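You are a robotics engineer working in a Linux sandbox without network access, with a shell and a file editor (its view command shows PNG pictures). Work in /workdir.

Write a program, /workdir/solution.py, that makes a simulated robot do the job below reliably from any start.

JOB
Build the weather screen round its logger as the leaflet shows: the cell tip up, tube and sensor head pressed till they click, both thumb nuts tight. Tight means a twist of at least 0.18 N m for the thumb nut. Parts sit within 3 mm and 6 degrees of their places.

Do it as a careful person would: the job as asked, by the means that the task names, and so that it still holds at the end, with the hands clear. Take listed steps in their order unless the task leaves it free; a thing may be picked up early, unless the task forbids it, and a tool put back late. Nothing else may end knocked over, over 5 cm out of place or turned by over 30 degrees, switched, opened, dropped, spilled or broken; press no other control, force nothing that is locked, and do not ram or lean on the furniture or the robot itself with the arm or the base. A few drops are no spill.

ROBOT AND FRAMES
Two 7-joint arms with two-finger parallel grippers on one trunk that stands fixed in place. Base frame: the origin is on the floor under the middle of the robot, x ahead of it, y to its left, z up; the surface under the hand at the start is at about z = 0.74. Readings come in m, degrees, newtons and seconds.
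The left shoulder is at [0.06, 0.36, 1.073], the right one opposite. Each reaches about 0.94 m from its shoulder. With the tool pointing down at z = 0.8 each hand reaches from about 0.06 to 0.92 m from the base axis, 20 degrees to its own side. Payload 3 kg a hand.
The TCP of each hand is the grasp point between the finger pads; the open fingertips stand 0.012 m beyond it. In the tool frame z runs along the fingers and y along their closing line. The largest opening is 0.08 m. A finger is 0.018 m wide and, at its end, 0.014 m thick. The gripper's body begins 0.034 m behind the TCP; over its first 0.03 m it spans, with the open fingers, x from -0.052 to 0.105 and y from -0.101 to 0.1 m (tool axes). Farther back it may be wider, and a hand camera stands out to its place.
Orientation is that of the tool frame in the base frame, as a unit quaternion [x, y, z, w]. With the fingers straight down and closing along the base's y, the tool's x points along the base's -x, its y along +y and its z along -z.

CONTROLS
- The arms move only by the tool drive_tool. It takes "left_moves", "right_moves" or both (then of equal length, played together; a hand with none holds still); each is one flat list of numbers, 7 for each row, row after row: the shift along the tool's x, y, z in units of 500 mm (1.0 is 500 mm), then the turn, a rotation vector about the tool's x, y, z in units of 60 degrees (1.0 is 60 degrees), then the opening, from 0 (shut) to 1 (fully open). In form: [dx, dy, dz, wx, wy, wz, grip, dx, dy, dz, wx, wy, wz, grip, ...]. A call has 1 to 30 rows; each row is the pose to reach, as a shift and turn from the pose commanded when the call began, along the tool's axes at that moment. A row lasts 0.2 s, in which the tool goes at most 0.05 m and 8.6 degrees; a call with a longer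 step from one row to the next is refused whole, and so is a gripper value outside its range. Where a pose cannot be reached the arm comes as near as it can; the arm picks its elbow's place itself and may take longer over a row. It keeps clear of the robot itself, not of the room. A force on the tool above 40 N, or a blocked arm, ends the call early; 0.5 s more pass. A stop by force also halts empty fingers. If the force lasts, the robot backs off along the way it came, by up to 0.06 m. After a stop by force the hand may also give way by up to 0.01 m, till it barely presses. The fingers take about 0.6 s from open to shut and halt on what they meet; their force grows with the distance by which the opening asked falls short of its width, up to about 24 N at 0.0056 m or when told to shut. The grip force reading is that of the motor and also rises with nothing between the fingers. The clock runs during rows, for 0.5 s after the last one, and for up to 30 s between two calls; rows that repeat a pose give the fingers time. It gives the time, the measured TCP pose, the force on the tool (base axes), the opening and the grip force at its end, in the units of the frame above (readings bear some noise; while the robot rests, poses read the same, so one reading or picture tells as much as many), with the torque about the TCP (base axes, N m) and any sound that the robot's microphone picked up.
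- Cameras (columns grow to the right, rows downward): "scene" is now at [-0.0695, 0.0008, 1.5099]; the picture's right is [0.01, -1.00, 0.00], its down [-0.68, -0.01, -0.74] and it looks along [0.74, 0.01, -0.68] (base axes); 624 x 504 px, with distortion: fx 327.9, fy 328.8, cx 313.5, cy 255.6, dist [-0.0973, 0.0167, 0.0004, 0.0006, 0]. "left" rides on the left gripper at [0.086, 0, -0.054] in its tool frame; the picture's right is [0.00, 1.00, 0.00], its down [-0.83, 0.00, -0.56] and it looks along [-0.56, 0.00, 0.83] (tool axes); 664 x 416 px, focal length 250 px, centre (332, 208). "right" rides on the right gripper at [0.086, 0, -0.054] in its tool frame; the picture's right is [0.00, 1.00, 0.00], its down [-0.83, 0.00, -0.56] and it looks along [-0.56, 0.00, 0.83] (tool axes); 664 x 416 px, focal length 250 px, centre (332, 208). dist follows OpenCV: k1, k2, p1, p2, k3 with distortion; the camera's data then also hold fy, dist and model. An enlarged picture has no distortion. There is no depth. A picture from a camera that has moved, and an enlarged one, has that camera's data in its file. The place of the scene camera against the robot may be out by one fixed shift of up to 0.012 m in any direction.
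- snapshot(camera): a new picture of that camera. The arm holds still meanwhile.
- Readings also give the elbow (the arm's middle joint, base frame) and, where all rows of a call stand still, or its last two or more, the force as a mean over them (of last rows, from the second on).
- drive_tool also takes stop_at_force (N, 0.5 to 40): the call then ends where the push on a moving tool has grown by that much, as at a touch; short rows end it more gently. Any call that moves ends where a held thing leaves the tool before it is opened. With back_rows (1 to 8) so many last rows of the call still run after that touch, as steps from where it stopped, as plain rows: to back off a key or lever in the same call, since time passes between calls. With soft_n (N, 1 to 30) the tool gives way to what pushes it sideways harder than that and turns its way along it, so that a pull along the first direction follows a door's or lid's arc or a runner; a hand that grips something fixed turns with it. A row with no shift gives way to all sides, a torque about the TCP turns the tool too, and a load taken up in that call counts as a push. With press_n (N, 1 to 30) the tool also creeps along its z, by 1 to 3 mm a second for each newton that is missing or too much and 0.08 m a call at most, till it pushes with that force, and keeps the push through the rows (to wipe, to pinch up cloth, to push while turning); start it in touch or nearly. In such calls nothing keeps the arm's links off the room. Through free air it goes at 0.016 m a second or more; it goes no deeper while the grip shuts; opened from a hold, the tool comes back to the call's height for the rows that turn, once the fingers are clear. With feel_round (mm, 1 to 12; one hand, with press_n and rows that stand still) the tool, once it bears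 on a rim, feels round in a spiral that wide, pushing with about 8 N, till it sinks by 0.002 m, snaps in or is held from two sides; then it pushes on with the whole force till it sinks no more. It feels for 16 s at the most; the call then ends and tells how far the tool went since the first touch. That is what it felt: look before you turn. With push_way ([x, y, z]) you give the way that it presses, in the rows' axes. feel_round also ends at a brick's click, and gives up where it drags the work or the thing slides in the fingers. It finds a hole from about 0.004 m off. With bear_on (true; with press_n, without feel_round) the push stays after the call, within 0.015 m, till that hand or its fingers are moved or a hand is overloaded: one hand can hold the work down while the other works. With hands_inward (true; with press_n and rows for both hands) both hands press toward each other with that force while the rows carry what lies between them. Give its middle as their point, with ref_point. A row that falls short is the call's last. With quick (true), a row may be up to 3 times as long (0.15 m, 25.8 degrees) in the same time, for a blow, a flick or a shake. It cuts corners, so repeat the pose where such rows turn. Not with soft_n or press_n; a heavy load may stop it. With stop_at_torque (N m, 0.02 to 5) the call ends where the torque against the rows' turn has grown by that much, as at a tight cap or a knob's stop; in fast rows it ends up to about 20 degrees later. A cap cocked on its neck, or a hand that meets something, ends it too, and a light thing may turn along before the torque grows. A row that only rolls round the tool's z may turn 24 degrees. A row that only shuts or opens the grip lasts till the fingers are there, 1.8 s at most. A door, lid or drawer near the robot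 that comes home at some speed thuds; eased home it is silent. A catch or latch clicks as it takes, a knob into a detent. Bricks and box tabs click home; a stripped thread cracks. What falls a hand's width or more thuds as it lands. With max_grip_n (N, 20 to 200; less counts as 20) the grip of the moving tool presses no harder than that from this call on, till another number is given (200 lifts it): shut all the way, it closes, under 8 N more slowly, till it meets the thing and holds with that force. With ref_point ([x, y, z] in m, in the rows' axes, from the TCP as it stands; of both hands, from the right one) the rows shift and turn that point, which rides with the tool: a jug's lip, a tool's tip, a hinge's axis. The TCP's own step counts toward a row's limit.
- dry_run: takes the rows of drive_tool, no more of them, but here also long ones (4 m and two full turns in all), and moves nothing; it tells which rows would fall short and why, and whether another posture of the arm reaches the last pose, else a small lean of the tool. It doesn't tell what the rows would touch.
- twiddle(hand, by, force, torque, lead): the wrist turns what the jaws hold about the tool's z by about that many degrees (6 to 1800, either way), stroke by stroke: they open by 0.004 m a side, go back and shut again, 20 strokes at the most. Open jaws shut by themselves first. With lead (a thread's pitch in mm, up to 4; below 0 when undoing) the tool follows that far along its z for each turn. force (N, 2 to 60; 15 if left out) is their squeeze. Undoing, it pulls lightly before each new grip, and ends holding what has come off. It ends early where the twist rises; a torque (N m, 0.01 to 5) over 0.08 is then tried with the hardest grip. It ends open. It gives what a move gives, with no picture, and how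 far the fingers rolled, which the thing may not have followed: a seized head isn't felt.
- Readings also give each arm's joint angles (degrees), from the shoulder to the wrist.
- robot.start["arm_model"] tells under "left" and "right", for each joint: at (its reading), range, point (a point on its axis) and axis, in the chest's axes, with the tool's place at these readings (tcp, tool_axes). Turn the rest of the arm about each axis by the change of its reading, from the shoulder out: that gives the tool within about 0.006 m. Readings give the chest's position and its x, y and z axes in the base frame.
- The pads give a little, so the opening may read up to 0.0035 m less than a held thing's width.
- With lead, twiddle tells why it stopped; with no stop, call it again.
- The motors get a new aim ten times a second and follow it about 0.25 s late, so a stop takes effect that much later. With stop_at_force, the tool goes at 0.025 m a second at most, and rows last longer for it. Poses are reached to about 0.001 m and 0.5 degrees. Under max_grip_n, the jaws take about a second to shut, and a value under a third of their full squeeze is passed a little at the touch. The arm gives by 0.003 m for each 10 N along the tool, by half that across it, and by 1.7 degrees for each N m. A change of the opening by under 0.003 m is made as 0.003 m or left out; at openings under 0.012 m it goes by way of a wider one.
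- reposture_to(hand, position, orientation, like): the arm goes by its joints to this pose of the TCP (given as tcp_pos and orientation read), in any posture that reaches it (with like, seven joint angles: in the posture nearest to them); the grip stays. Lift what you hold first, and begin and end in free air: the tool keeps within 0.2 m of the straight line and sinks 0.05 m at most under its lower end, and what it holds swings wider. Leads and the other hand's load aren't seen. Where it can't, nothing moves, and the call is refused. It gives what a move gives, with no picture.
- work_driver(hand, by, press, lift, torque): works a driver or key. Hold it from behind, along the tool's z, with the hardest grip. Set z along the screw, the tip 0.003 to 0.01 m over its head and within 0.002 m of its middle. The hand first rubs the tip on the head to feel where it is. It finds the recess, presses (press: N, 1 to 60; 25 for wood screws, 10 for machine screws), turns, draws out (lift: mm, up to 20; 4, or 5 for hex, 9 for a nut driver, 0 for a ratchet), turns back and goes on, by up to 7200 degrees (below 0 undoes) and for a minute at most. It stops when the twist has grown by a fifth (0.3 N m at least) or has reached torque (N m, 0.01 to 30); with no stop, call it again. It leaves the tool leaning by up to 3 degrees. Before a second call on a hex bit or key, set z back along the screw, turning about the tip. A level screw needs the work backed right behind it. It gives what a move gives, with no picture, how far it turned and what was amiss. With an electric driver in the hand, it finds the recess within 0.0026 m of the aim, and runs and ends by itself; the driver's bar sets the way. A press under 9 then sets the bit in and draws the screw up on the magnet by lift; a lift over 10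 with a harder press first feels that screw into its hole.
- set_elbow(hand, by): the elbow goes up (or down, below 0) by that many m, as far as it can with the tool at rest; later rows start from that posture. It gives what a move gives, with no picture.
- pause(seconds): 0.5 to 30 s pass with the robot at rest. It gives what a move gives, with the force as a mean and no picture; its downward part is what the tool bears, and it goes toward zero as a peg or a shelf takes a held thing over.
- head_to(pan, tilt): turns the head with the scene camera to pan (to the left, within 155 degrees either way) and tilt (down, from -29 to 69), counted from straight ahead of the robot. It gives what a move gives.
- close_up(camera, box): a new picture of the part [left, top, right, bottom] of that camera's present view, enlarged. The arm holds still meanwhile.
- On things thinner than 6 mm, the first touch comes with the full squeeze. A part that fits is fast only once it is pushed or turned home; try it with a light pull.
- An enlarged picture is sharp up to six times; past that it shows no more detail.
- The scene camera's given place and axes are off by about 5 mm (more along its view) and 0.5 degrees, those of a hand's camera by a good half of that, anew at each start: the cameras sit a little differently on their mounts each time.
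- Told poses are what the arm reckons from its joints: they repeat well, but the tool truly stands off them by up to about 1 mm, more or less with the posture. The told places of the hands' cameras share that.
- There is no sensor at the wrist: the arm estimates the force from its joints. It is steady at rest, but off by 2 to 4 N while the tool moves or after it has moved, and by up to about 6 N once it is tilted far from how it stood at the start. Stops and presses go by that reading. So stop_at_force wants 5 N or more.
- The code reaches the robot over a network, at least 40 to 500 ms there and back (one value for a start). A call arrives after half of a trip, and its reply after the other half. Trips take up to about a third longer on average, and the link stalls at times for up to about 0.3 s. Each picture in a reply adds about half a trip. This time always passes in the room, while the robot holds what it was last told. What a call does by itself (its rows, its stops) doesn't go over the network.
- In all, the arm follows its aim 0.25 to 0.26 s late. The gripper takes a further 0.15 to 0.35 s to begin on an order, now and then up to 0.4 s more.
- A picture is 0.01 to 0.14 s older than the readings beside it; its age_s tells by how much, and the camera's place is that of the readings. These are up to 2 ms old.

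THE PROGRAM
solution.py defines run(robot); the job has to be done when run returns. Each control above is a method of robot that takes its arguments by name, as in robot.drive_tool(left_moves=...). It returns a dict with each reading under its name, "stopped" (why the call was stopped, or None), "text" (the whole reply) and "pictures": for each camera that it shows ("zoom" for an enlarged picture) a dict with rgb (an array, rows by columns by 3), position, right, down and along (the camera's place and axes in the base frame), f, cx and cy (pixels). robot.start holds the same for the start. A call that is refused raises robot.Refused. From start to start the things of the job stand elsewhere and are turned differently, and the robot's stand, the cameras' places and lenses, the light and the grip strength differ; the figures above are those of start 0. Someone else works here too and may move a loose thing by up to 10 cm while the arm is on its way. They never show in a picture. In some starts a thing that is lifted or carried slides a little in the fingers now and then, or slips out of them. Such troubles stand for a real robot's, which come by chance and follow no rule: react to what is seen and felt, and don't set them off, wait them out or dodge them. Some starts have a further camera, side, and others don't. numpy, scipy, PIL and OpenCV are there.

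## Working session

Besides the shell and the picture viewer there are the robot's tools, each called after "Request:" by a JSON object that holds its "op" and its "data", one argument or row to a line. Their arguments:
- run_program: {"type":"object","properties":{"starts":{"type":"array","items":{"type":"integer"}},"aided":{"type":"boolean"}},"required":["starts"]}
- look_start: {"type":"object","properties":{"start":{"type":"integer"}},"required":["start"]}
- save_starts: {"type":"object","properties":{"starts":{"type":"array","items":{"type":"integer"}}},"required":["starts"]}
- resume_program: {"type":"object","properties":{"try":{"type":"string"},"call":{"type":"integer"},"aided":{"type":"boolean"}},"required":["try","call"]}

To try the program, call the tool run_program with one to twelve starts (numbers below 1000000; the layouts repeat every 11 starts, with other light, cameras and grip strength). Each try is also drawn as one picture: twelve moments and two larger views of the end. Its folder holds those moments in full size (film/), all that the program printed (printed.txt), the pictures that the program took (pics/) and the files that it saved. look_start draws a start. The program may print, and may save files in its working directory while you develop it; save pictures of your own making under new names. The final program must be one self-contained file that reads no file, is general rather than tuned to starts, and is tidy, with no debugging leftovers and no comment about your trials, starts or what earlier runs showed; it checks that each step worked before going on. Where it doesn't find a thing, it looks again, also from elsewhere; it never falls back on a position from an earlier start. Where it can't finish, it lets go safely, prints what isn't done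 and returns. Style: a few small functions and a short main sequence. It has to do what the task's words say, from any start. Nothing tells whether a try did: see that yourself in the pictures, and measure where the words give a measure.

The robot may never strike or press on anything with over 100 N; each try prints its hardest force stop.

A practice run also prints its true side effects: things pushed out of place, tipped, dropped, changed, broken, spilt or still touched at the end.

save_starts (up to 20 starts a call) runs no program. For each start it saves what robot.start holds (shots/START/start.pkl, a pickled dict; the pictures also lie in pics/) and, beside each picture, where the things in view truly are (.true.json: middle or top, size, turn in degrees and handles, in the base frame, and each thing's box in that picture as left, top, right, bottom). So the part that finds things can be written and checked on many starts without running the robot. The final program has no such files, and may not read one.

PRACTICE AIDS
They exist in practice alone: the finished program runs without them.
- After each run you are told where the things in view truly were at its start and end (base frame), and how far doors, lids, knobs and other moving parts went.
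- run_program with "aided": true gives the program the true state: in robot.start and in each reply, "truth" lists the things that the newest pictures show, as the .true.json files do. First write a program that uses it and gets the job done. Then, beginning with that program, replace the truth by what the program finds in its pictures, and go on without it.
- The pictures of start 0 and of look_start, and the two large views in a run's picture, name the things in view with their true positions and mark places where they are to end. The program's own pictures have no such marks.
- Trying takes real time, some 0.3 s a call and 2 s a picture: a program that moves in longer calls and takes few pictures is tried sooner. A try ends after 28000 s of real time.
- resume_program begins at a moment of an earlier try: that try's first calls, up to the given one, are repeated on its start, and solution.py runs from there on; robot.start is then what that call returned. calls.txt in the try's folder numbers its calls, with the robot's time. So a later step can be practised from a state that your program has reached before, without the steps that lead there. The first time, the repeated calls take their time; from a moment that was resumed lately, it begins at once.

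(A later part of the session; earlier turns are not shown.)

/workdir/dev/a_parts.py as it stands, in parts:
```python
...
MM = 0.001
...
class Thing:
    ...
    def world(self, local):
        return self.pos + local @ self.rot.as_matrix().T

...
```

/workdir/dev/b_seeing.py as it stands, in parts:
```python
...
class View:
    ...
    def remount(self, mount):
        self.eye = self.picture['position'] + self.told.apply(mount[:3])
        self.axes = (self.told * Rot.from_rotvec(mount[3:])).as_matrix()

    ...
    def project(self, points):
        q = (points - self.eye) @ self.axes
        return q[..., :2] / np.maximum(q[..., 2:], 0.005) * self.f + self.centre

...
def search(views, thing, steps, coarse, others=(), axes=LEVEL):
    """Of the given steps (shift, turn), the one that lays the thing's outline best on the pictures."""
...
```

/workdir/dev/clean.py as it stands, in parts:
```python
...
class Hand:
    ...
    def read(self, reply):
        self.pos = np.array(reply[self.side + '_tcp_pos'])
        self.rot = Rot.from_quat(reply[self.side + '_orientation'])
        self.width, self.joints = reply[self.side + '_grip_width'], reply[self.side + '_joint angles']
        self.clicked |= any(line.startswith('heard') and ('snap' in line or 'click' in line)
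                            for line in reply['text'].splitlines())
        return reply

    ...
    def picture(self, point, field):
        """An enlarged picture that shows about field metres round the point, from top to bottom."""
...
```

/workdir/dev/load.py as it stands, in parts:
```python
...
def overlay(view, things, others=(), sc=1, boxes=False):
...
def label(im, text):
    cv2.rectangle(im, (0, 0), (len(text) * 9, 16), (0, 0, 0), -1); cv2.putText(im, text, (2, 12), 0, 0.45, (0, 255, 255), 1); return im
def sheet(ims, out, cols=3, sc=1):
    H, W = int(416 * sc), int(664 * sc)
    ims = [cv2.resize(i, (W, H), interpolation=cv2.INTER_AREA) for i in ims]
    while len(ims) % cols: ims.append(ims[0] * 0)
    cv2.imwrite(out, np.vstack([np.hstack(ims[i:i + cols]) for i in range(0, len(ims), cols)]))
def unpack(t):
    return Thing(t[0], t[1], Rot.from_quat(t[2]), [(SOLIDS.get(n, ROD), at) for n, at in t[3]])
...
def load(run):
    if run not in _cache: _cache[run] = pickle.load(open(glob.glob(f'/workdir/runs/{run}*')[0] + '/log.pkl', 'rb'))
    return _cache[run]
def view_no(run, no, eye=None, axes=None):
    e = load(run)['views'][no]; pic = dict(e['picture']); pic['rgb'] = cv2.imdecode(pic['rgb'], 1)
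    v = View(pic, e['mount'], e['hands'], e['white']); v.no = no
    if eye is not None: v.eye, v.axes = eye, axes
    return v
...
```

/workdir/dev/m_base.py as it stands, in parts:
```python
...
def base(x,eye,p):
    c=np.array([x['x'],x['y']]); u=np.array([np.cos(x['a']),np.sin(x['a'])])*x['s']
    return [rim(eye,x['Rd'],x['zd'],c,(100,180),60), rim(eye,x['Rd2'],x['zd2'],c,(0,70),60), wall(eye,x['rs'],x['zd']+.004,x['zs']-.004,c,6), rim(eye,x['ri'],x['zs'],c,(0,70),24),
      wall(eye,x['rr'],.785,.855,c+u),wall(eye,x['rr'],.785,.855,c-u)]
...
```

```bash
cd /workdir && cat > dev/ev.py <<'EOF'
import sys, re, glob
d = glob.glob(f'/workdir/runs/{sys.argv[1]}*')[0]; t0, t1 = float(sys.argv[2]), float(sys.argv[3]); last = None
for l in open(d + '/log.txt').read().split('\n'):
    try: t = float(l[:6])
    except ValueError: print(l); continue
    if not t0 <= t <= t1 or re.search(r' (align|locate|in_fingers|height_of|anchor) q', l): continue
    if ' survey ' in l:
        l = l[:l.index('survey') + 11] + ' ' + ' '.join(re.findall(r'\w+_\(.*?\)|(?:spacer|nut|cell|head|tube)\(\d+,-?\d+,7(?:3\d|4[0-4])\)', l))
        if l[18:] == last: continue
        last = l[18:]
    elif l.endswith('None'): continue
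    l = re.sub(r'; the commanded pose.*|\(the readings are.*', '', l)
    print(re.sub(r' +', ' ', l)[:200])
EOF
python dev/ev.py 035_start58 70 520
```

```text
 70.3 unwound left [ 25.7 -2.3 -7. 134.5 20.2 29.7 -43.2]
 74.0 fit8 v[15] standing q=0.88 spacer [ 692.3 -172.1 750.2] tilt [0. 0.] yaw 0.0
 77.3 lower 16.2 -> 15.9
 84.2 #55 right [737.7 -62.2 906.5] w 40.3 F [0.1, 0.1, -0.9] ['heard: thud']
 84.2 DROP spacer [737.7 -62.2 906.5]
 101.5 fit13 v[18] lying q=0.70 spacer [ 716.7 -149.2 746.2] tilt [11.8 56.1] yaw -101.8 [ 0.2 1. -0. ]
 101.5 survey v18 
 108.3 fit14 v[19] lying q=0.88 spacer [ 719.4 -133.2 747.2] tilt [-10.3 -56.4] yaw -99.6 [-0.2 -1. 0. ]
 108.3 fit15 v[19] lying q=0.56 spacer [ 814.8 -370.4 766.3] tilt [ 0.5 -0.5] yaw 0.0 [ 0. -0. -1.]
 108.3 fit16 v[19] lying q=0.65 spacer [ 902.8 -413.8 756.4] tilt [ 48.7 -30.2] yaw 155.8 [ 0.9 -0.5 -0. ]
 108.3 survey v19 spacer_(719,-133,747)
 127.4 fit17 v[21] lying q=0.92 spacer [995.2 93.4 756.5] tilt [-0.2 -0.2] yaw 0.0 [-0. -0. -1.]
 127.4 fit18 v[21] lying q=0.67 spacer [989.7 70. 747.6] tilt [ 3.3 57.2] yaw -87.9 [ 0.1 1. -0. ]
 134.9 STEP 0 Step(kind='spacer', x=-43, mouth=136.5, leave=96.5, home=31.0) call 73 q3 [-25, 5]
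 134.9 plan spacer [ 719.4 -133.2 747.2] tilt [-10.3 -56.4] yaw -99.6 ('right', '(80,14)', False)
 138.8 fit19 v[22] standing q=0.19 spacer [ 717.1 -143.6 740.2] tilt [0. 0.] yaw 0.0
 138.8 fit20 v[22] lying q=0.80 spacer [ 718.7 -135.7 748.8] tilt [-10.6 -56.2] yaw -100.3 [-0.2 -1. 0.1]
 142.8 #78 right [ 717.5 -147.5 762.2] w 25.9 F [-0.4, -0.4, -0.4] ["stopped in row 8 (right hand): the force on the tool changed by as much as was asked
 142.8 lower 22.0 -> 12.6
 142.8 SETBACK the fingers met something on the way down to the spacer call 78
 157.8 fit25 v[25] lying q=0.74 spacer [ 717. -149.2 746.2] tilt [10.6 56.3] yaw -109.7 [ 0.2 1. -0. ]
 157.8 survey v25 
 163.5 fit26 v[26] lying q=0.55 spacer [ 881.9 -481. 756.3] tilt [38.6 42.3] yaw 47.9 [0.7 0.7 0. ]
 163.5 fit27 v[26] lying q=0.97 spacer [ 719.1 -133.6 747.1] tilt [-11.1 -56.2] yaw -66.9 [-0.2 -1. 0. ]
 163.5 fit28 v[26] lying q=0.71 spacer [ 812.6 -369.8 766.9] tilt [-0. -0.1] yaw -0.0 [-0. -0. -1.]
 163.5 fit29 v[26] lying q=0.59 spacer [ 987.9 -315.3 748.3] tilt [ -3.4 -57.2] yaw -94.5 [-0.1 -1. 0. ]
 163.5 fit30 v[26] lying q=0.58 spacer [ 907.2 -417.4 766.9] tilt [0.3 0.6] yaw -0.0 [ 0. 0. -1.]
 163.5 survey v26 spacer_(719,-134,747)
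 174.2 fit31 v[27] lying q=0.61 spacer [742.7 63.6 747. ] tilt [-57. 5.6] yaw -3.7 [-1. 0.1 -0. ]
 174.2 survey v27 spacer_(719,-134,747) head(532,437,740)
 178.9 fit32 v[28] lying q=0.56 spacer [1032.6 97.1 748.5] tilt [-3.4 57.2] yaw -92.3 [-0.1 1. -0. ]
 178.9 fit33 v[28] lying q=0.80 spacer [989.3 89. 746.7] tilt [34.9 45.4] yaw -132.7 [ 0.6 0.8 -0. ]
 178.9 survey v28 spacer_(719,-134,747) head(532,437,740) spacer(995,93,741)
 185.2 STEP 0 Step(kind='spacer', x=-43, mouth=136.5, leave=96.5, home=31.0) call 95 q3 [-34, 12]
 185.2 plan spacer [ 719.1 -133.6 747.1] tilt [-11.1 -56.2] yaw -66.9 ('right', '(-11,-2)', False)
 189.6 fit34 v[29] standing q=0.15 spacer [ 713.1 -143.8 740.1] tilt [0. 0.] yaw 0.0
 189.6 fit35 v[29] lying q=0.73 spacer [ 719.8 -133.6 747.8] tilt [-10.5 -56.3] yaw -92.9 [-0.2 -1. 0. ]
 194.9 #101 right [ 718.3 -142. 760.4] w 27.7 F [0.2, -0.1, 0.0] ["stopped in row 8 (right hand): the force on the tool changed by as much as was asked
 194.9 lower 22.6 -> 14.1
 194.9 SETBACK the fingers met something on the way down to the spacer call 101
 204.0 wound right [ 68.8 -6.4 -53.7 136.6 12.7 28.7 -42. ]
 206.2 unwound right [ 23.1 -3.7 -8. 136.1 21.4 30.1 -48.1]
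 211.4 fit40 v[32] lying q=0.73 spacer [ 716.3 -149.7 746.6] tilt [13.1 55.8] yaw -101.8 [ 0.2 1. -0. ]
 211.4 survey v32 head(532,437,740) spacer(995,93,741)
 217.3 fit41 v[33] lying q=0.60 spacer [ 814.4 -370.5 766.6] tilt [ 0.5 -0.3] yaw 0.0 [ 0. -0. -1.]
 217.3 fit42 v[33] lying q=0.96 spacer [ 716.3 -149.1 747.2] tilt [10.8 56.3] yaw -96.1 [ 0.2 1. -0. ]
 217.3 fit43 v[33] lying q=0.61 spacer [ 916. -422. 756.7] tilt [-49.3 29.1] yaw 149.1 [-0.9 0.5 0. ]
 217.3 fit44 v[33] lying q=0.65 spacer [990.2 -45.6 747.2] tilt [ 0.4 57.3] yaw -91.6 [ 0. 1. -0.]
 217.3 survey v33 head(532,437,740) spacer(995,93,741) spacer_(716,-149,747)
 228.7 fit45 v[34] lying q=0.56 spacer [726.2 64.7 746.4] tilt [56.9 -6.7] yaw -7.8 [ 1. -0.1 0. ]
 234.6 fit46 v[35] lying q=0.82 spacer [993.7 73. 747.6] tilt [ 1.1 57.3] yaw 90.0 [0. 1. 0.]
 234.6 fit47 v[35] lying q=0.69 spacer [993.3 69. 748. ] tilt [ 1.3 57.3] yaw -92.5 [ 0. 1. -0.]
 240.2 STEP 0 Step(kind='spacer', x=-43, mouth=136.5, leave=96.5, home=31.0) call 119 q3 [1, 17]
 242.7 fit48 v[36] lying q=0.72 spacer [ 716.6 -149.2 746.2] tilt [12.6 55.9] yaw -103.3 [ 0.2 1. -0. ]
 242.7 survey v36 head(532,437,740) spacer(995,93,741)
 258.8 fit49 v[38] lying q=0.85 spacer [ 719.3 -133.1 747.1] tilt [-10.3 -56.4] yaw -102.0 [-0.2 -1. 0. ]
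 258.8 fit50 v[38] lying q=0.71 spacer [ 813. -369.5 766.7] tilt [0.1 0.1] yaw 0.0 [ 0. 0. -1.]
 258.8 fit51 v[38] lying q=0.62 spacer [ 907.4 -416.9 767.2] tilt [0.2 0.5] yaw -0.0 [ 0. 0. -1.]
 258.8 fit52 v[38] lying q=0.58 spacer [ 988.5 -314.9 748.3] tilt [ -4.1 -57.2] yaw -92.1 [-0.1 -1. 0. ]
 258.8 fit53 v[38] lying q=0.65 spacer [990.6 -45.2 747.1] tilt [ 1.1 57.3] yaw -88.9 [ 0. 1. -0.]
 258.8 survey v38 head(532,437,740) spacer(995,93,741) spacer_(719,-133,747)
 269.3 fit54 v[39] lying q=0.77 spacer [1027.5 109.1 747.6] tilt [ 34.6 -45.7] yaw -50.9 [ 0.6 -0.8 0. ]
 269.3 fit55 v[39] lying q=0.57 spacer [993.2 25.3 748.1] tilt [ 0.2 57.3] yaw -90.1 [ 0. 1. -0.]
 269.3 fit56 v[39] lying q=0.89 spacer [990.6 96.7 747.6] tilt [ 48.7 -30.1] yaw -27.9 [ 0.9 -0.5 0. ]
 277.1 fit57 v[40] lying q=0.83 spacer [ 719.6 -134.3 745.8] tilt [-10.3 -56.4] yaw 75.6 [-0.2 -1. -0. ]
 277.1 survey v40 head(532,437,740) spacer(995,93,741) spacer_(720,-134,746)
 284.4 fit58 v[41] lying q=0.78 spacer [ 718. -149.5 746.5] tilt [10.3 56.4] yaw 79.1 [0.2 1. 0. ]
 284.4 survey v41 head(532,437,740) spacer(995,93,741) spacer_(718,-150,746)
 291.1 fit59 v[42] lying q=0.76 spacer [ 717.5 -149.7 746.9] tilt [ 8.3 56.7] yaw 86.8 [0.1 1. 0. ]
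 291.1 fit60 v[42] lying q=0.95 spacer [750. -40.9 747.6] tilt [ 39.1 -41.8] yaw 134.2 [ 0.7 -0.7 -0. ]
 291.1 survey v42 head(532,437,740) spacer(995,93,741) spacer_(717,-150,747)
 298.2 fit61 v[43] lying q=0.88 spacer [ 710.7 -141.6 756.7] tilt [14.1 55.5] yaw -104.9 [ 0.2 1. -0. ]
 307.5 survey v44 head(532,437,740) spacer_(717,-150,747)
 329.4 survey v47 spacer_(717,-150,747)
 338.7 fit62 v[48] lying q=0.59 spacer [ 906.8 -424.8 757.3] tilt [-10.9 56.2] yaw 97.3 [-0.2 1. 0. ]
 338.7 fit63 v[48] lying q=0.69 spacer [ 978.2 -672.7 747.9] tilt [-57.3 -0.2] yaw 0.8 [-1. -0. -0.]
 348.7 fit64 v[49] lying q=0.67 spacer [1029.8 631.5 756.8] tilt [-57.3 -0.4] yaw -0.1 [-1. -0. -0.]
 348.7 SETBACK no spacer was found within reach call 162
 348.7 plan spacer [ 644.7 -163.5 748.7] tilt [0. 0.] yaw 0.0 ('right', '(-8,15)', '(-0,15)')
 361.4 fit65 v[50] standing q=0.89 spacer [ 643.6 -162.8 750.1] tilt [0. 0.] yaw 0.0
 364.7 lower 16.6 -> 16.5
 371.2 #173 right [ 664.7 -132.6 906.5] w 40.3 F [0.2, -0.9, 0.5] ['heard: thud']
 371.2 DROP spacer [ 664.7 -132.6 906.5]
 388.1 fit70 v[53] lying q=0.71 spacer [ 719.7 -133.4 746. ] tilt [-11.6 -56.1] yaw -106.2 [-0.2 -1. 0. ]
 388.1 survey v53 
 393.7 fit71 v[54] lying q=0.79 spacer [ 716.4 -149.1 747. ] tilt [ 9.9 56.4] yaw -102.5 [ 0.2 1. -0. ]
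 393.7 fit72 v[54] lying q=0.62 spacer [ 812.9 -369.9 766.5] tilt [ 0.2 -0. ] yaw -0.0 [ 0. -0. -1.]
 393.7 fit73 v[54] lying q=0.66 spacer [ 907.3 -417.4 766.9] tilt [0.2 0.4] yaw -0.0 [ 0. 0. -1.]
 393.7 fit74 v[54] lying q=0.61 spacer [ 988.2 -315.3 748.6] tilt [ -4.4 -57.1] yaw -83.6 [-0.1 -1. 0. ]
 393.7 fit75 v[54] lying q=0.72 spacer [990.8 -29.9 747.3] tilt [ -1.9 -57.3] yaw -90.0 [-0. -1. 0.]
 393.7 survey v54 spacer_(716,-149,747)
 415.8 STEP 0 Step(kind='spacer', x=-43, mouth=136.5, leave=96.5, home=31.0) call 191 q3 [4, 33]
 415.8 plan spacer [ 716.4 -149.1 747. ] tilt [ 9.9 56.4] yaw -102.5 ('right', '(80,-42)', False)
 420.1 #193 right [ 724.7 -135.5 821.7] w 25.6 F [-1.9, -2.9, 1.2] ['stopped in row 5 (right hand): the force on the tool passed its limit at 114 N 
 421.1 #194 right [ 728. -135.7 819.5] w 25.6 F [-1.7, -2.3, 1.1] ['stopped in row 2 (right hand): the force on the tool passed its limit at 60 N 
 421.9 #195 right [ 729. -136.1 817.4] w 25.6 F [-3.2, -2.8, 2.6] ['stopped in row 2 (right hand): the force on the tool passed its limit at 53 N 
 422.9 #196 right [ 730.9 -136.1 817.2] w 25.6 F [-2.1, -2.2, 3.2] ['stopped in row 2 (right hand): the force on the tool passed its limit at 55 N 
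 422.9 SETBACK the right hand did not get where it was sent (stopped in row 2 (right hand): the force on the tool passed its limit at 55 N 
 437.6 fit80 v[59] lying q=0.73 spacer [ 720.3 -133.4 745.8] tilt [-11.3 -56.2] yaw -102.7 [-0.2 -1. 0. ]
 437.6 survey v59 
 443.5 fit81 v[60] lying q=0.90 spacer [ 716.2 -149.1 747.1] tilt [10.5 56.3] yaw -97.8 [ 0.2 1. -0. ]
 443.5 fit82 v[60] lying q=0.56 spacer [ 888.3 -472. 756.2] tilt [-30.2 -48.7] yaw -119.2 [-0.5 -0.8 0. ]
 443.5 fit83 v[60] lying q=0.56 spacer [ 800.6 -409.4 756.9] tilt [-41.6 -39.4] yaw -137.8 [-0.7 -0.7 0. ]
 443.5 fit84 v[60] lying q=0.59 spacer [ 817.3 -374.3 757.2] tilt [-34.6 45.6] yaw 128.5 [-0.6 0.8 0. ]
 443.5 fit85 v[60] lying q=0.56 spacer [ 988.1 -315. 748.4] tilt [ -5.2 -57.1] yaw -64.2 [-0.1 -1. 0. ]
 443.5 fit86 v[60] lying q=0.57 spacer [ 907.1 -417.1 767.2] tilt [0.2 0.7] yaw -0.0 [ 0. 0. -1.]
 443.5 survey v60 spacer_(716,-149,747)
 458.7 fit87 v[62] lying q=0.55 spacer [992.9 38.5 748.9] tilt [ -1.3 -57.3] yaw -88.9 [-0. -1. 0.]
 464.7 STEP 0 Step(kind='spacer', x=-43, mouth=136.5, leave=96.5, home=31.0) call 213 q3 [-2, 42]
 464.7 plan spacer [ 716.2 -149.1 747.1] tilt [10.5 56.3] yaw -97.8 ('right', '(79,-42)', False)
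 469.1 #215 right [ 725.6 -137.1 820. ] w 25.6 F [-2.4, -3.4, 3.2] ['stopped in row 5 (right hand): the force on the tool passed its limit at 81 N 
 470.0 #216 right [ 728.3 -136.2 818.7] w 25.6 F [0.5, -1.5, 0.5] ['stopped in row 2 (right hand): the force on the tool passed its limit at 54 N 
 470.9 #217 right [ 729.4 -136. 817.2] w 25.6 F [-1.5, -2.9, 1.6] ['stopped in row 2 (right hand): the force on the tool passed its limit at 58 N 
 471.9 #218 right [ 731.5 -136.2 816.3] w 25.6 F [-2.3, -2.5, 1.9] ['stopped in row 2 (right hand): the force on the tool passed its limit at 59 N 
 471.9 SETBACK the right hand did not get where it was sent (stopped in row 2 (right hand): the force on the tool passed its limit at 59 N 
 486.6 fit92 v[65] lying q=0.68 spacer [ 717.2 -149.1 745.7] tilt [10.1 56.4] yaw -98.2 [ 0.2 1. -0. ]
 486.6 survey v65 
 492.8 fit93 v[66] lying q=0.62 spacer [ 818.2 -373.7 757.2] tilt [-46.2 33.9] yaw 134.5 [-0.8 0.6 0. ]
 492.8 fit94 v[66] lying q=0.61 spacer [ 907.3 -417.3 767.2] tilt [0.1 0.5] yaw -0.0 [ 0. 0. -1.]
 492.8 fit95 v[66] lying q=1.00 spacer [ 716.4 -149.4 747.4] tilt [11.1 56.2] yaw -103.0 [ 0.2 1. -0. ]
 492.8 survey v66 spacer_(716,-149,747)
 504.6 survey v67 spacer_(716,-149,747) head(532,438,740)
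 516.2 wound left [-37.2 -3.9 55.9 133.9 25.6 31.1 -46.8]
 518.5 unwound left [ 10. -2.3 8.8 134.3 20.7 30.1 -43.4]
 518.5 STEP 0 Step(kind='spacer', x=-43, mouth=136.5, leave=96.5, home=31.0) call 236 q3 [-4, 9]
 518.5 plan spacer [ 716.4 -149.4 747.4] tilt [11.1 56.2] yaw -103.0 ('right', '(79,-42)', False)
```

```bash
cd /workdir && sed -i "s/(align|locate|in_fingers|height_of|anchor) q/(align|locate|in_fingers|height_of|anchor|lying) q/" dev/ev.py && python dev/ev.py 035_start58 540 900 | head -30; echo; python dev/ev.py 035_start56 80 300 | head -24;  echo; python dev/ev.py 035_start59 80 230 | head -30; grep -c set_down runs/035*/log.txt
```

```text
 544.1 #252 right [ 812.7 -161.2 907.7] w 39.6 F [1.9, -0.5, -0.3] ['heard: thud']
 544.1 DROP nut [ 812.7 -161.2 907.7]
 561.5 survey v72 head(532,438,740)
 567.6 survey v73 head(532,438,740) spacer_(719,-133,747)
 594.5 survey v76 head(532,438,740)
 611.5 survey v78 head(532,438,740) spacer_(719,-134,747)
 623.5 survey v79 head(532,438,740) spacer_(719,-134,747) spacer(995,93,741)
 631.0 survey v80 head(532,438,740) spacer(995,93,741) spacer_(720,-135,746)
 639.4 survey v81 head(532,438,740) spacer(995,93,741) spacer(665,-132,740) spacer_(718,-149,747) nut_(792,-84,753)
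 639.4 plan nut [792.1 -84. 753.1] tilt [ -7.6 -56.8] yaw 82.1 ('right', '(82,14)', False)
 649.2 fit118 v[82] standing q=0.19 nut [ 789.5 -106.5 740. ] tilt [0. 0.] yaw 0.0
 654.5 survey v83 head(532,438,740) spacer(995,93,741) spacer(665,-132,740) nut_(789,-84,753)
 661.7 survey v84 head(532,438,740) spacer(995,93,741) nut_(789,-84,753)
 678.9 survey v86 head(532,438,740) spacer(995,93,741) nut_(789,-84,753) spacer_(716,-149,747)
 700.1 survey v88 head(532,438,740) spacer(995,93,741) spacer_(717,-150,747) nut_(791,-86,752)
 708.9 survey v89 head(532,438,740) spacer(995,93,741) spacer(665,-132,740) spacer_(721,-134,747) nut_(793,-84,753)
 718.2 survey v90 head(532,438,740) spacer(995,93,741) nut_(777,-111,753)
 718.2 plan nut [ 776.9 -111.5 752.6] tilt [ 55.4 -14.6] yaw 167.2 ('right', '(-39,-2)', False)
 726.5 fit136 v[91] standing q=0.21 nut [ 793.9 -108.8 739.4] tilt [0. 0.] yaw 0.0
 731.5 survey v92 head(532,438,740) spacer(995,93,741) nut_(791,-82,751) spacer(826,87,740)
 753.8 survey v95 head(532,438,740) spacer(995,93,741) nut_(791,-82,751) spacer(826,87,740) spacer_(716,-149,747)
 764.9 survey v96 head(532,438,740) spacer(995,93,741) nut_(791,-82,751) spacer_(716,-149,747)
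 772.9 survey v97 head(532,438,740) spacer(995,93,741) spacer_(720,-135,746)
 781.3 survey v98 head(532,438,740) spacer(995,93,741) spacer(665,-132,740) spacer_(718,-149,747) nut_(792,-84,753)
 789.6 survey v99 head(532,438,740) spacer(995,93,741) nut_(792,-84,753)
 797.5 survey v100 head(532,438,740) spacer(995,93,741) nut_(792,-84,753) spacer(666,-132,740)
 807.5 survey v101 head(532,438,740) spacer(666,-132,740) nut_(787,-82,752)
 830.0 survey v104 spacer(666,-132,740) nut_(787,-82,752)
 850.5 SETBACK no nut was found within reach call 363

 80.5 unwound left [ 28.2 -1.3 -10.8 133.2 19.8 30.3 -44.4]
 83.2 wound right [ 81.1 -5.1 -65.3 134.3 13.3 29.6 -41.3]
 85.9 unwound right [ 33.6 -2.1 -17.9 133.8 20.6 30.7 -46.4]
 90.4 fit8 v[15] standing q=0.88 spacer [ 682.8 -138.3 750. ] tilt [0. 0.] yaw 0.0
 94.8 lower 17.9 -> 18.4
 103.2 #55 right [737.7 -40.7 906.1] w 40.5 F [0.4, 0.6, 1.1] ['heard: thud']
 103.2 DROP spacer [737.7 -40.7 906.1]
 123.9 survey v18 spacer_(601,-95,747)
 152.3 STEP 0 Step(kind='spacer', x=-43, mouth=136.5, leave=96.5, home=31.0) call 73 q3 [-25, -4]
 152.3 plan spacer [600.6 -94.8 747.4] tilt [39.6 41.4] yaw -138.1 ('right', '(46,-42)', False)
 157.5 fit17 v[22] standing q=0.27 spacer [607. -88.7 740.4] tilt [0. 0.] yaw 0.0
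 162.6 #78 right [609.5 -86. 759.4] w 25.8 F [2.5, 2.5, 1.5] ["stopped in row 8 (right hand): the force on the tool changed by as much as was asked
 162.6 lower 22.3 -> 13.9
 162.6 SETBACK the fingers met something on the way down to the spacer call 78
 179.5 survey v25 spacer_(612,-83,747)
 207.3 STEP 0 Step(kind='spacer', x=-43, mouth=136.5, leave=96.5, home=31.0) call 95 q3 [-28, 4]
 207.3 plan spacer [611.9 -83.2 747. ] tilt [-39.8 -41.2] yaw -135.4 ('right', '(-44,-2)', False)
 213.0 fit26 v[29] standing q=0.27 spacer [603. -85.3 740. ] tilt [0. 0.] yaw 0.0
 213.0 plan spacer [601.2 -95.8 746.9] tilt [38.6 42.4] yaw 51.6 ('right', '(-42,-2)', False)
 215.9 fit28 v[30] standing q=0.24 spacer [604.3 -90.4 739.9] tilt [0. 0.] yaw 0.0
 215.9 plan spacer [611.9 -84.9 746.6] tilt [-41.6 -39.3] yaw -148.0 ('right', '(-47,-2)', False)
 218.6 fit30 v[31] standing q=0.27 spacer [603.5 -85.4 739.5] tilt [0. 0.] yaw 0.0
 223.9 lower 23.0 -> 21.6
 232.2 set_down [620. -60. 755.4] (-90,0) axis [-100. -2.8 1. ]

 82.0 DROP spacer [ 674.2 -186.4 857.7]
 99.2 survey v18 spacer_(657,-169,756)
 129.0 STEP 0 Step(kind='spacer', x=-43, mouth=136.5, leave=96.5, home=31.0) call 71 q3 [-28, 2]
 129.0 plan spacer [ 657.4 -169.3 755.9] tilt [ 36.5 -44.2] yaw 49.1 ('right', '(-50,-42)', False)
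 134.5 fit15 v[22] standing q=0.28 spacer [ 658.1 -172.6 748.9] tilt [0. 0.] yaw 0.0
 134.5 plan spacer [ 666.6 -182.8 756. ] tilt [-36. 44.6] yaw -51.6 ('right', '(-27,22)', False)
 141.6 fit17 v[23] standing q=0.30 spacer [ 661.4 -175.3 748.5] tilt [0. 0.] yaw 0.0
 146.0 lower 21.4 -> 18.8
 152.7 set_down [ 620. -100. 756.2] (60,-45) axis [-50.2 -9.9 85.9]
 159.9 #88 right [620.4 -99.6 762.5] w 12.2 F [-0.8, 1.1, 0.1] ["stopped in row 10 (right hand): the force on the tool changed by as much as was asked
 159.9 lower 22.0 -> 8.6
 166.5 survey v25 spacer(622,-97,740)
 166.5 plan spacer [621.6 -96.5 740.1] tilt [0. 0.] yaw 0.0 ('right', '(-0,10)', '(-0,10)')
 173.3 fit19 v[26] standing q=0.88 spacer [620.2 -97.2 741.3] tilt [0. 0.] yaw 0.0
 176.7 lower 16.5 -> 16.7
 183.8 sight: shift [ 1.1 -0.3 -0. ] in base [-42.2 0.9 148.5] dyaw 79.3 w 12.9
 185.5 sight: shift [-0.1 0.2 0. ] in base [-43.3 -0.6 148.4] dyaw 79.5 w 12.9
 189.6 slowmove right [737.1 30.2 898.9] ['#109 [ 0.4 -0.5 0.8] [ 0.2 0.1 -0.1]', '#110 [ 0.4 -0.6 0.7] [ 0.2 0.1 -0.1]', '#111 [-0. 0.7 -0.2] [-0.2 -0.2 0. ]']
 191.5 lower 8.8 -> 8.7
 194.7 lower 35.1 -> 36.1
 197.1 plan spacer [ 625.9 -190.5 748.9] tilt [0. 0.] yaw 0.0 ('right', '(-0,15)', '(-0,15)')
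 202.3 fit40 v[31] standing q=0.87 spacer [ 624.5 -190.9 750. ] tilt [0. 0.] yaw 0.0
 205.6 lower 17.2 -> 17.0
 212.6 #126 right [ 699.8 -111.1 906.2] w 40.5 F [-2.6, -0.7, 0.9] ['heard: thud']
 212.6 DROP spacer [ 699.8 -111.1 906.2]
 224.6 wound right [ 75.9 -15.6 -60.2 141.2 -4.8 27.8 -27.9]
 226.5 unwound right [ 37.7 -8.4 -21.2 141. 15.7 28.6 -42.5]
runs/035_start56/log.txt:3
runs/035_start58/log.txt:0
runs/035_start59/log.txt:2
runs/035_start60/log.txt:1
runs/035_start61/log.txt:1
runs/035_start64/log.txt:1
```

```bash
cd /workdir && cat > tmp/s.py <<'EOF'
exec(open('/workdir/dev/load.py').read())
ims = []
for a in sys.argv[3:]:
    run, v = a.split(':'); v = int(v); run = run if '_' in run else '035_start' + run
    fs = [(k, f) for k, f in enumerate(load(run)['fits']) if f['views'][0][0] == v and f['why'] in ('toppled', 'standing')]
    k, f = max(fs, key=lambda kf: kf[1]['q'], default=(None, None))
    ims.append(label(overlay(view_no(run, v), [unpack(f['thing'])] if f else []), f"{a} fit{k} q={f['q']:.2f}" if f else a))
sheet(ims, '/workdir/tmp/a.png', int(sys.argv[1]), float(sys.argv[2]))
EOF
python tmp/s.py 2 1 58:81 58:82 56:22 56:31 58:29 58:91; python dev/ev.py 035_start56 232 300 | head
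```

```text
 232.2 set_down [620. -60. 755.4] (-90,0) axis [-100. -2.8 1. ]
 243.3 lower 22.0 -> 17.8
 253.0 survey v33 spacer_(612,-59,747)
 253.0 plan spacer [611.7 -58.7 747. ] tilt [57.3 1.4] yaw -178.9 ('right', '(1,-42)', False)
 260.9 fit34 v[34] standing q=0.10 spacer [619.4 -54.9 739.9] tilt [0. 0.] yaw 0.0
 265.5 #122 right [630.7 -57.8 771.8] w 26.2 F [1.3, -0.3, 2.0] ['stopped in row 6 (right hand): the arm was blocked (hand on something outside)
 265.5 lower 23.2 -> 2.5
 265.5 SETBACK the fingers met something on the way down to the spacer call 122
 284.2 survey v37 
```

View /workdir/tmp/a.png

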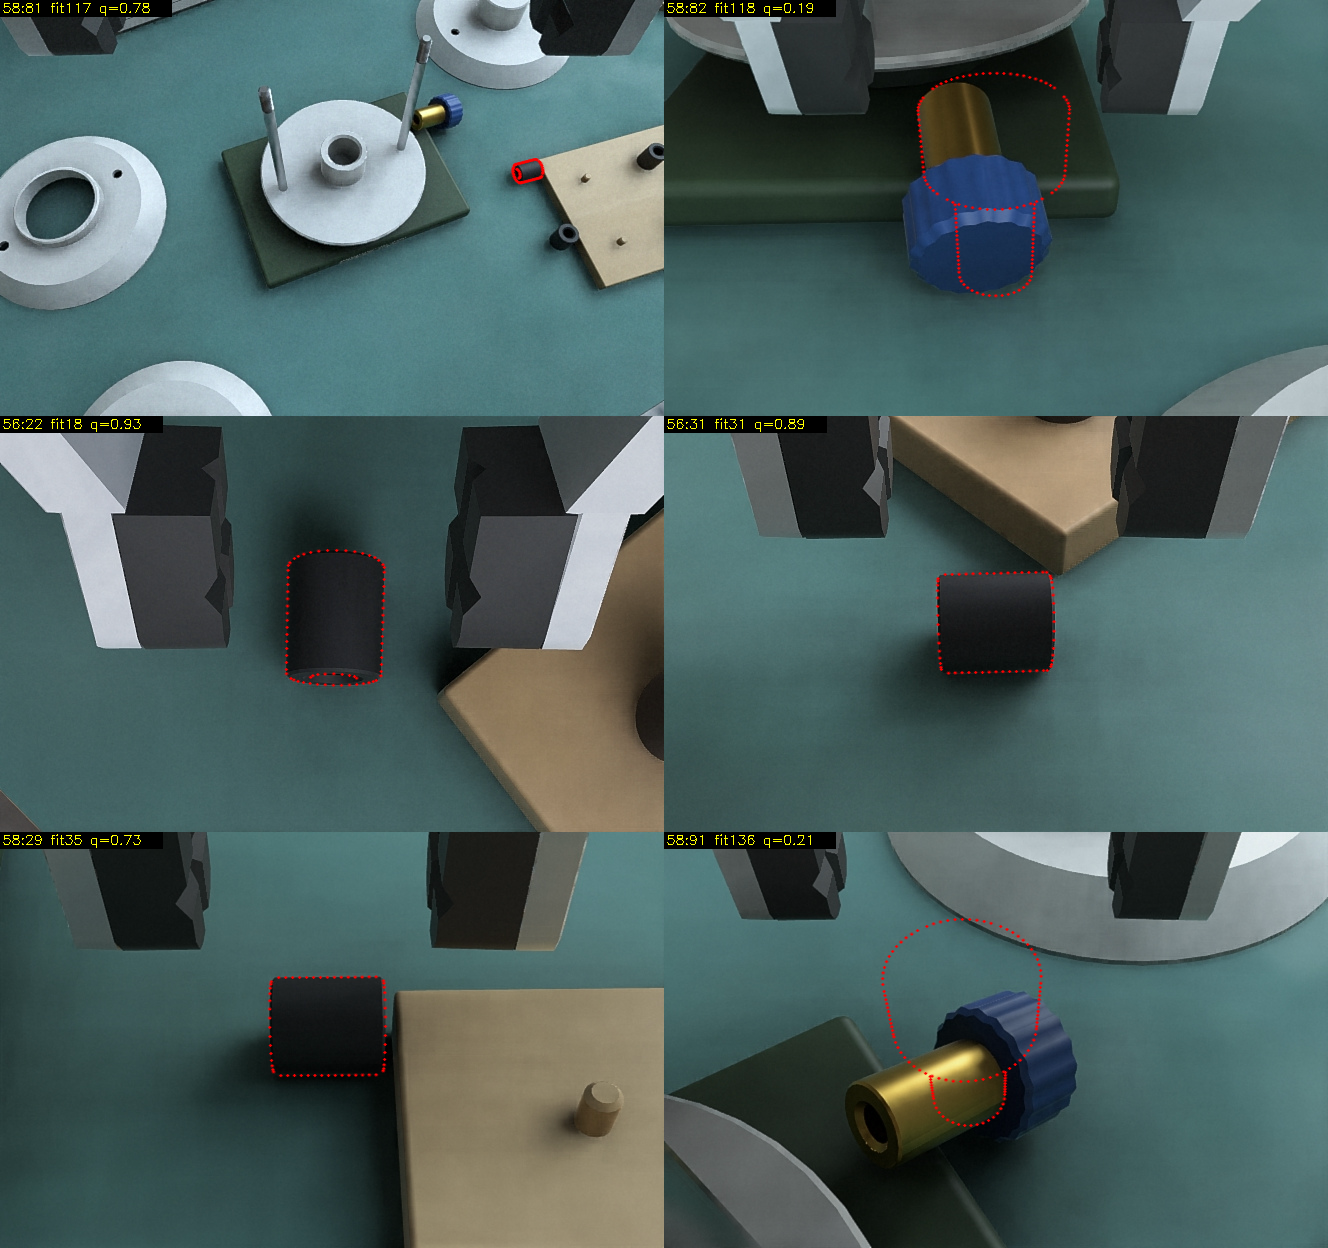

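```bash
cd /workdir && cat > tmp/foot.py <<'EOF'
exec(open('/workdir/dev/load.py').read())
run = '035_start58'; L = load(run); base = unpack(list(L['states'].values())[0]['base']); ims = []
a, b, h = [float(x) * MM for x in sys.argv[1:4]]
for no in (81, 2, 5, 8):
    v = view_no(run, no); st = list(L['states'].values())[0]['hands'][L['views'][no]['side'] == 'left']; v.remount(st[0])
    im = v.picture['rgb'][..., ::-1].copy()
    for z in (0, h):
        c = v.project(base.world(np.array([(-a, -b, z), (a, -b, z), (a, b, z), (-a, b, z)])))
        cv2.polylines(im, [(c * 16).astype(np.int32)], True, (0, 0, 255), 1, cv2.LINE_AA, 4)
    ims.append(cv2.rotate(im, cv2.ROTATE_180))
sheet(ims, '/workdir/tmp/a.png', 2, 1)
EOF
python tmp/foot.py 65 55 10
```

```text
(no output)
```

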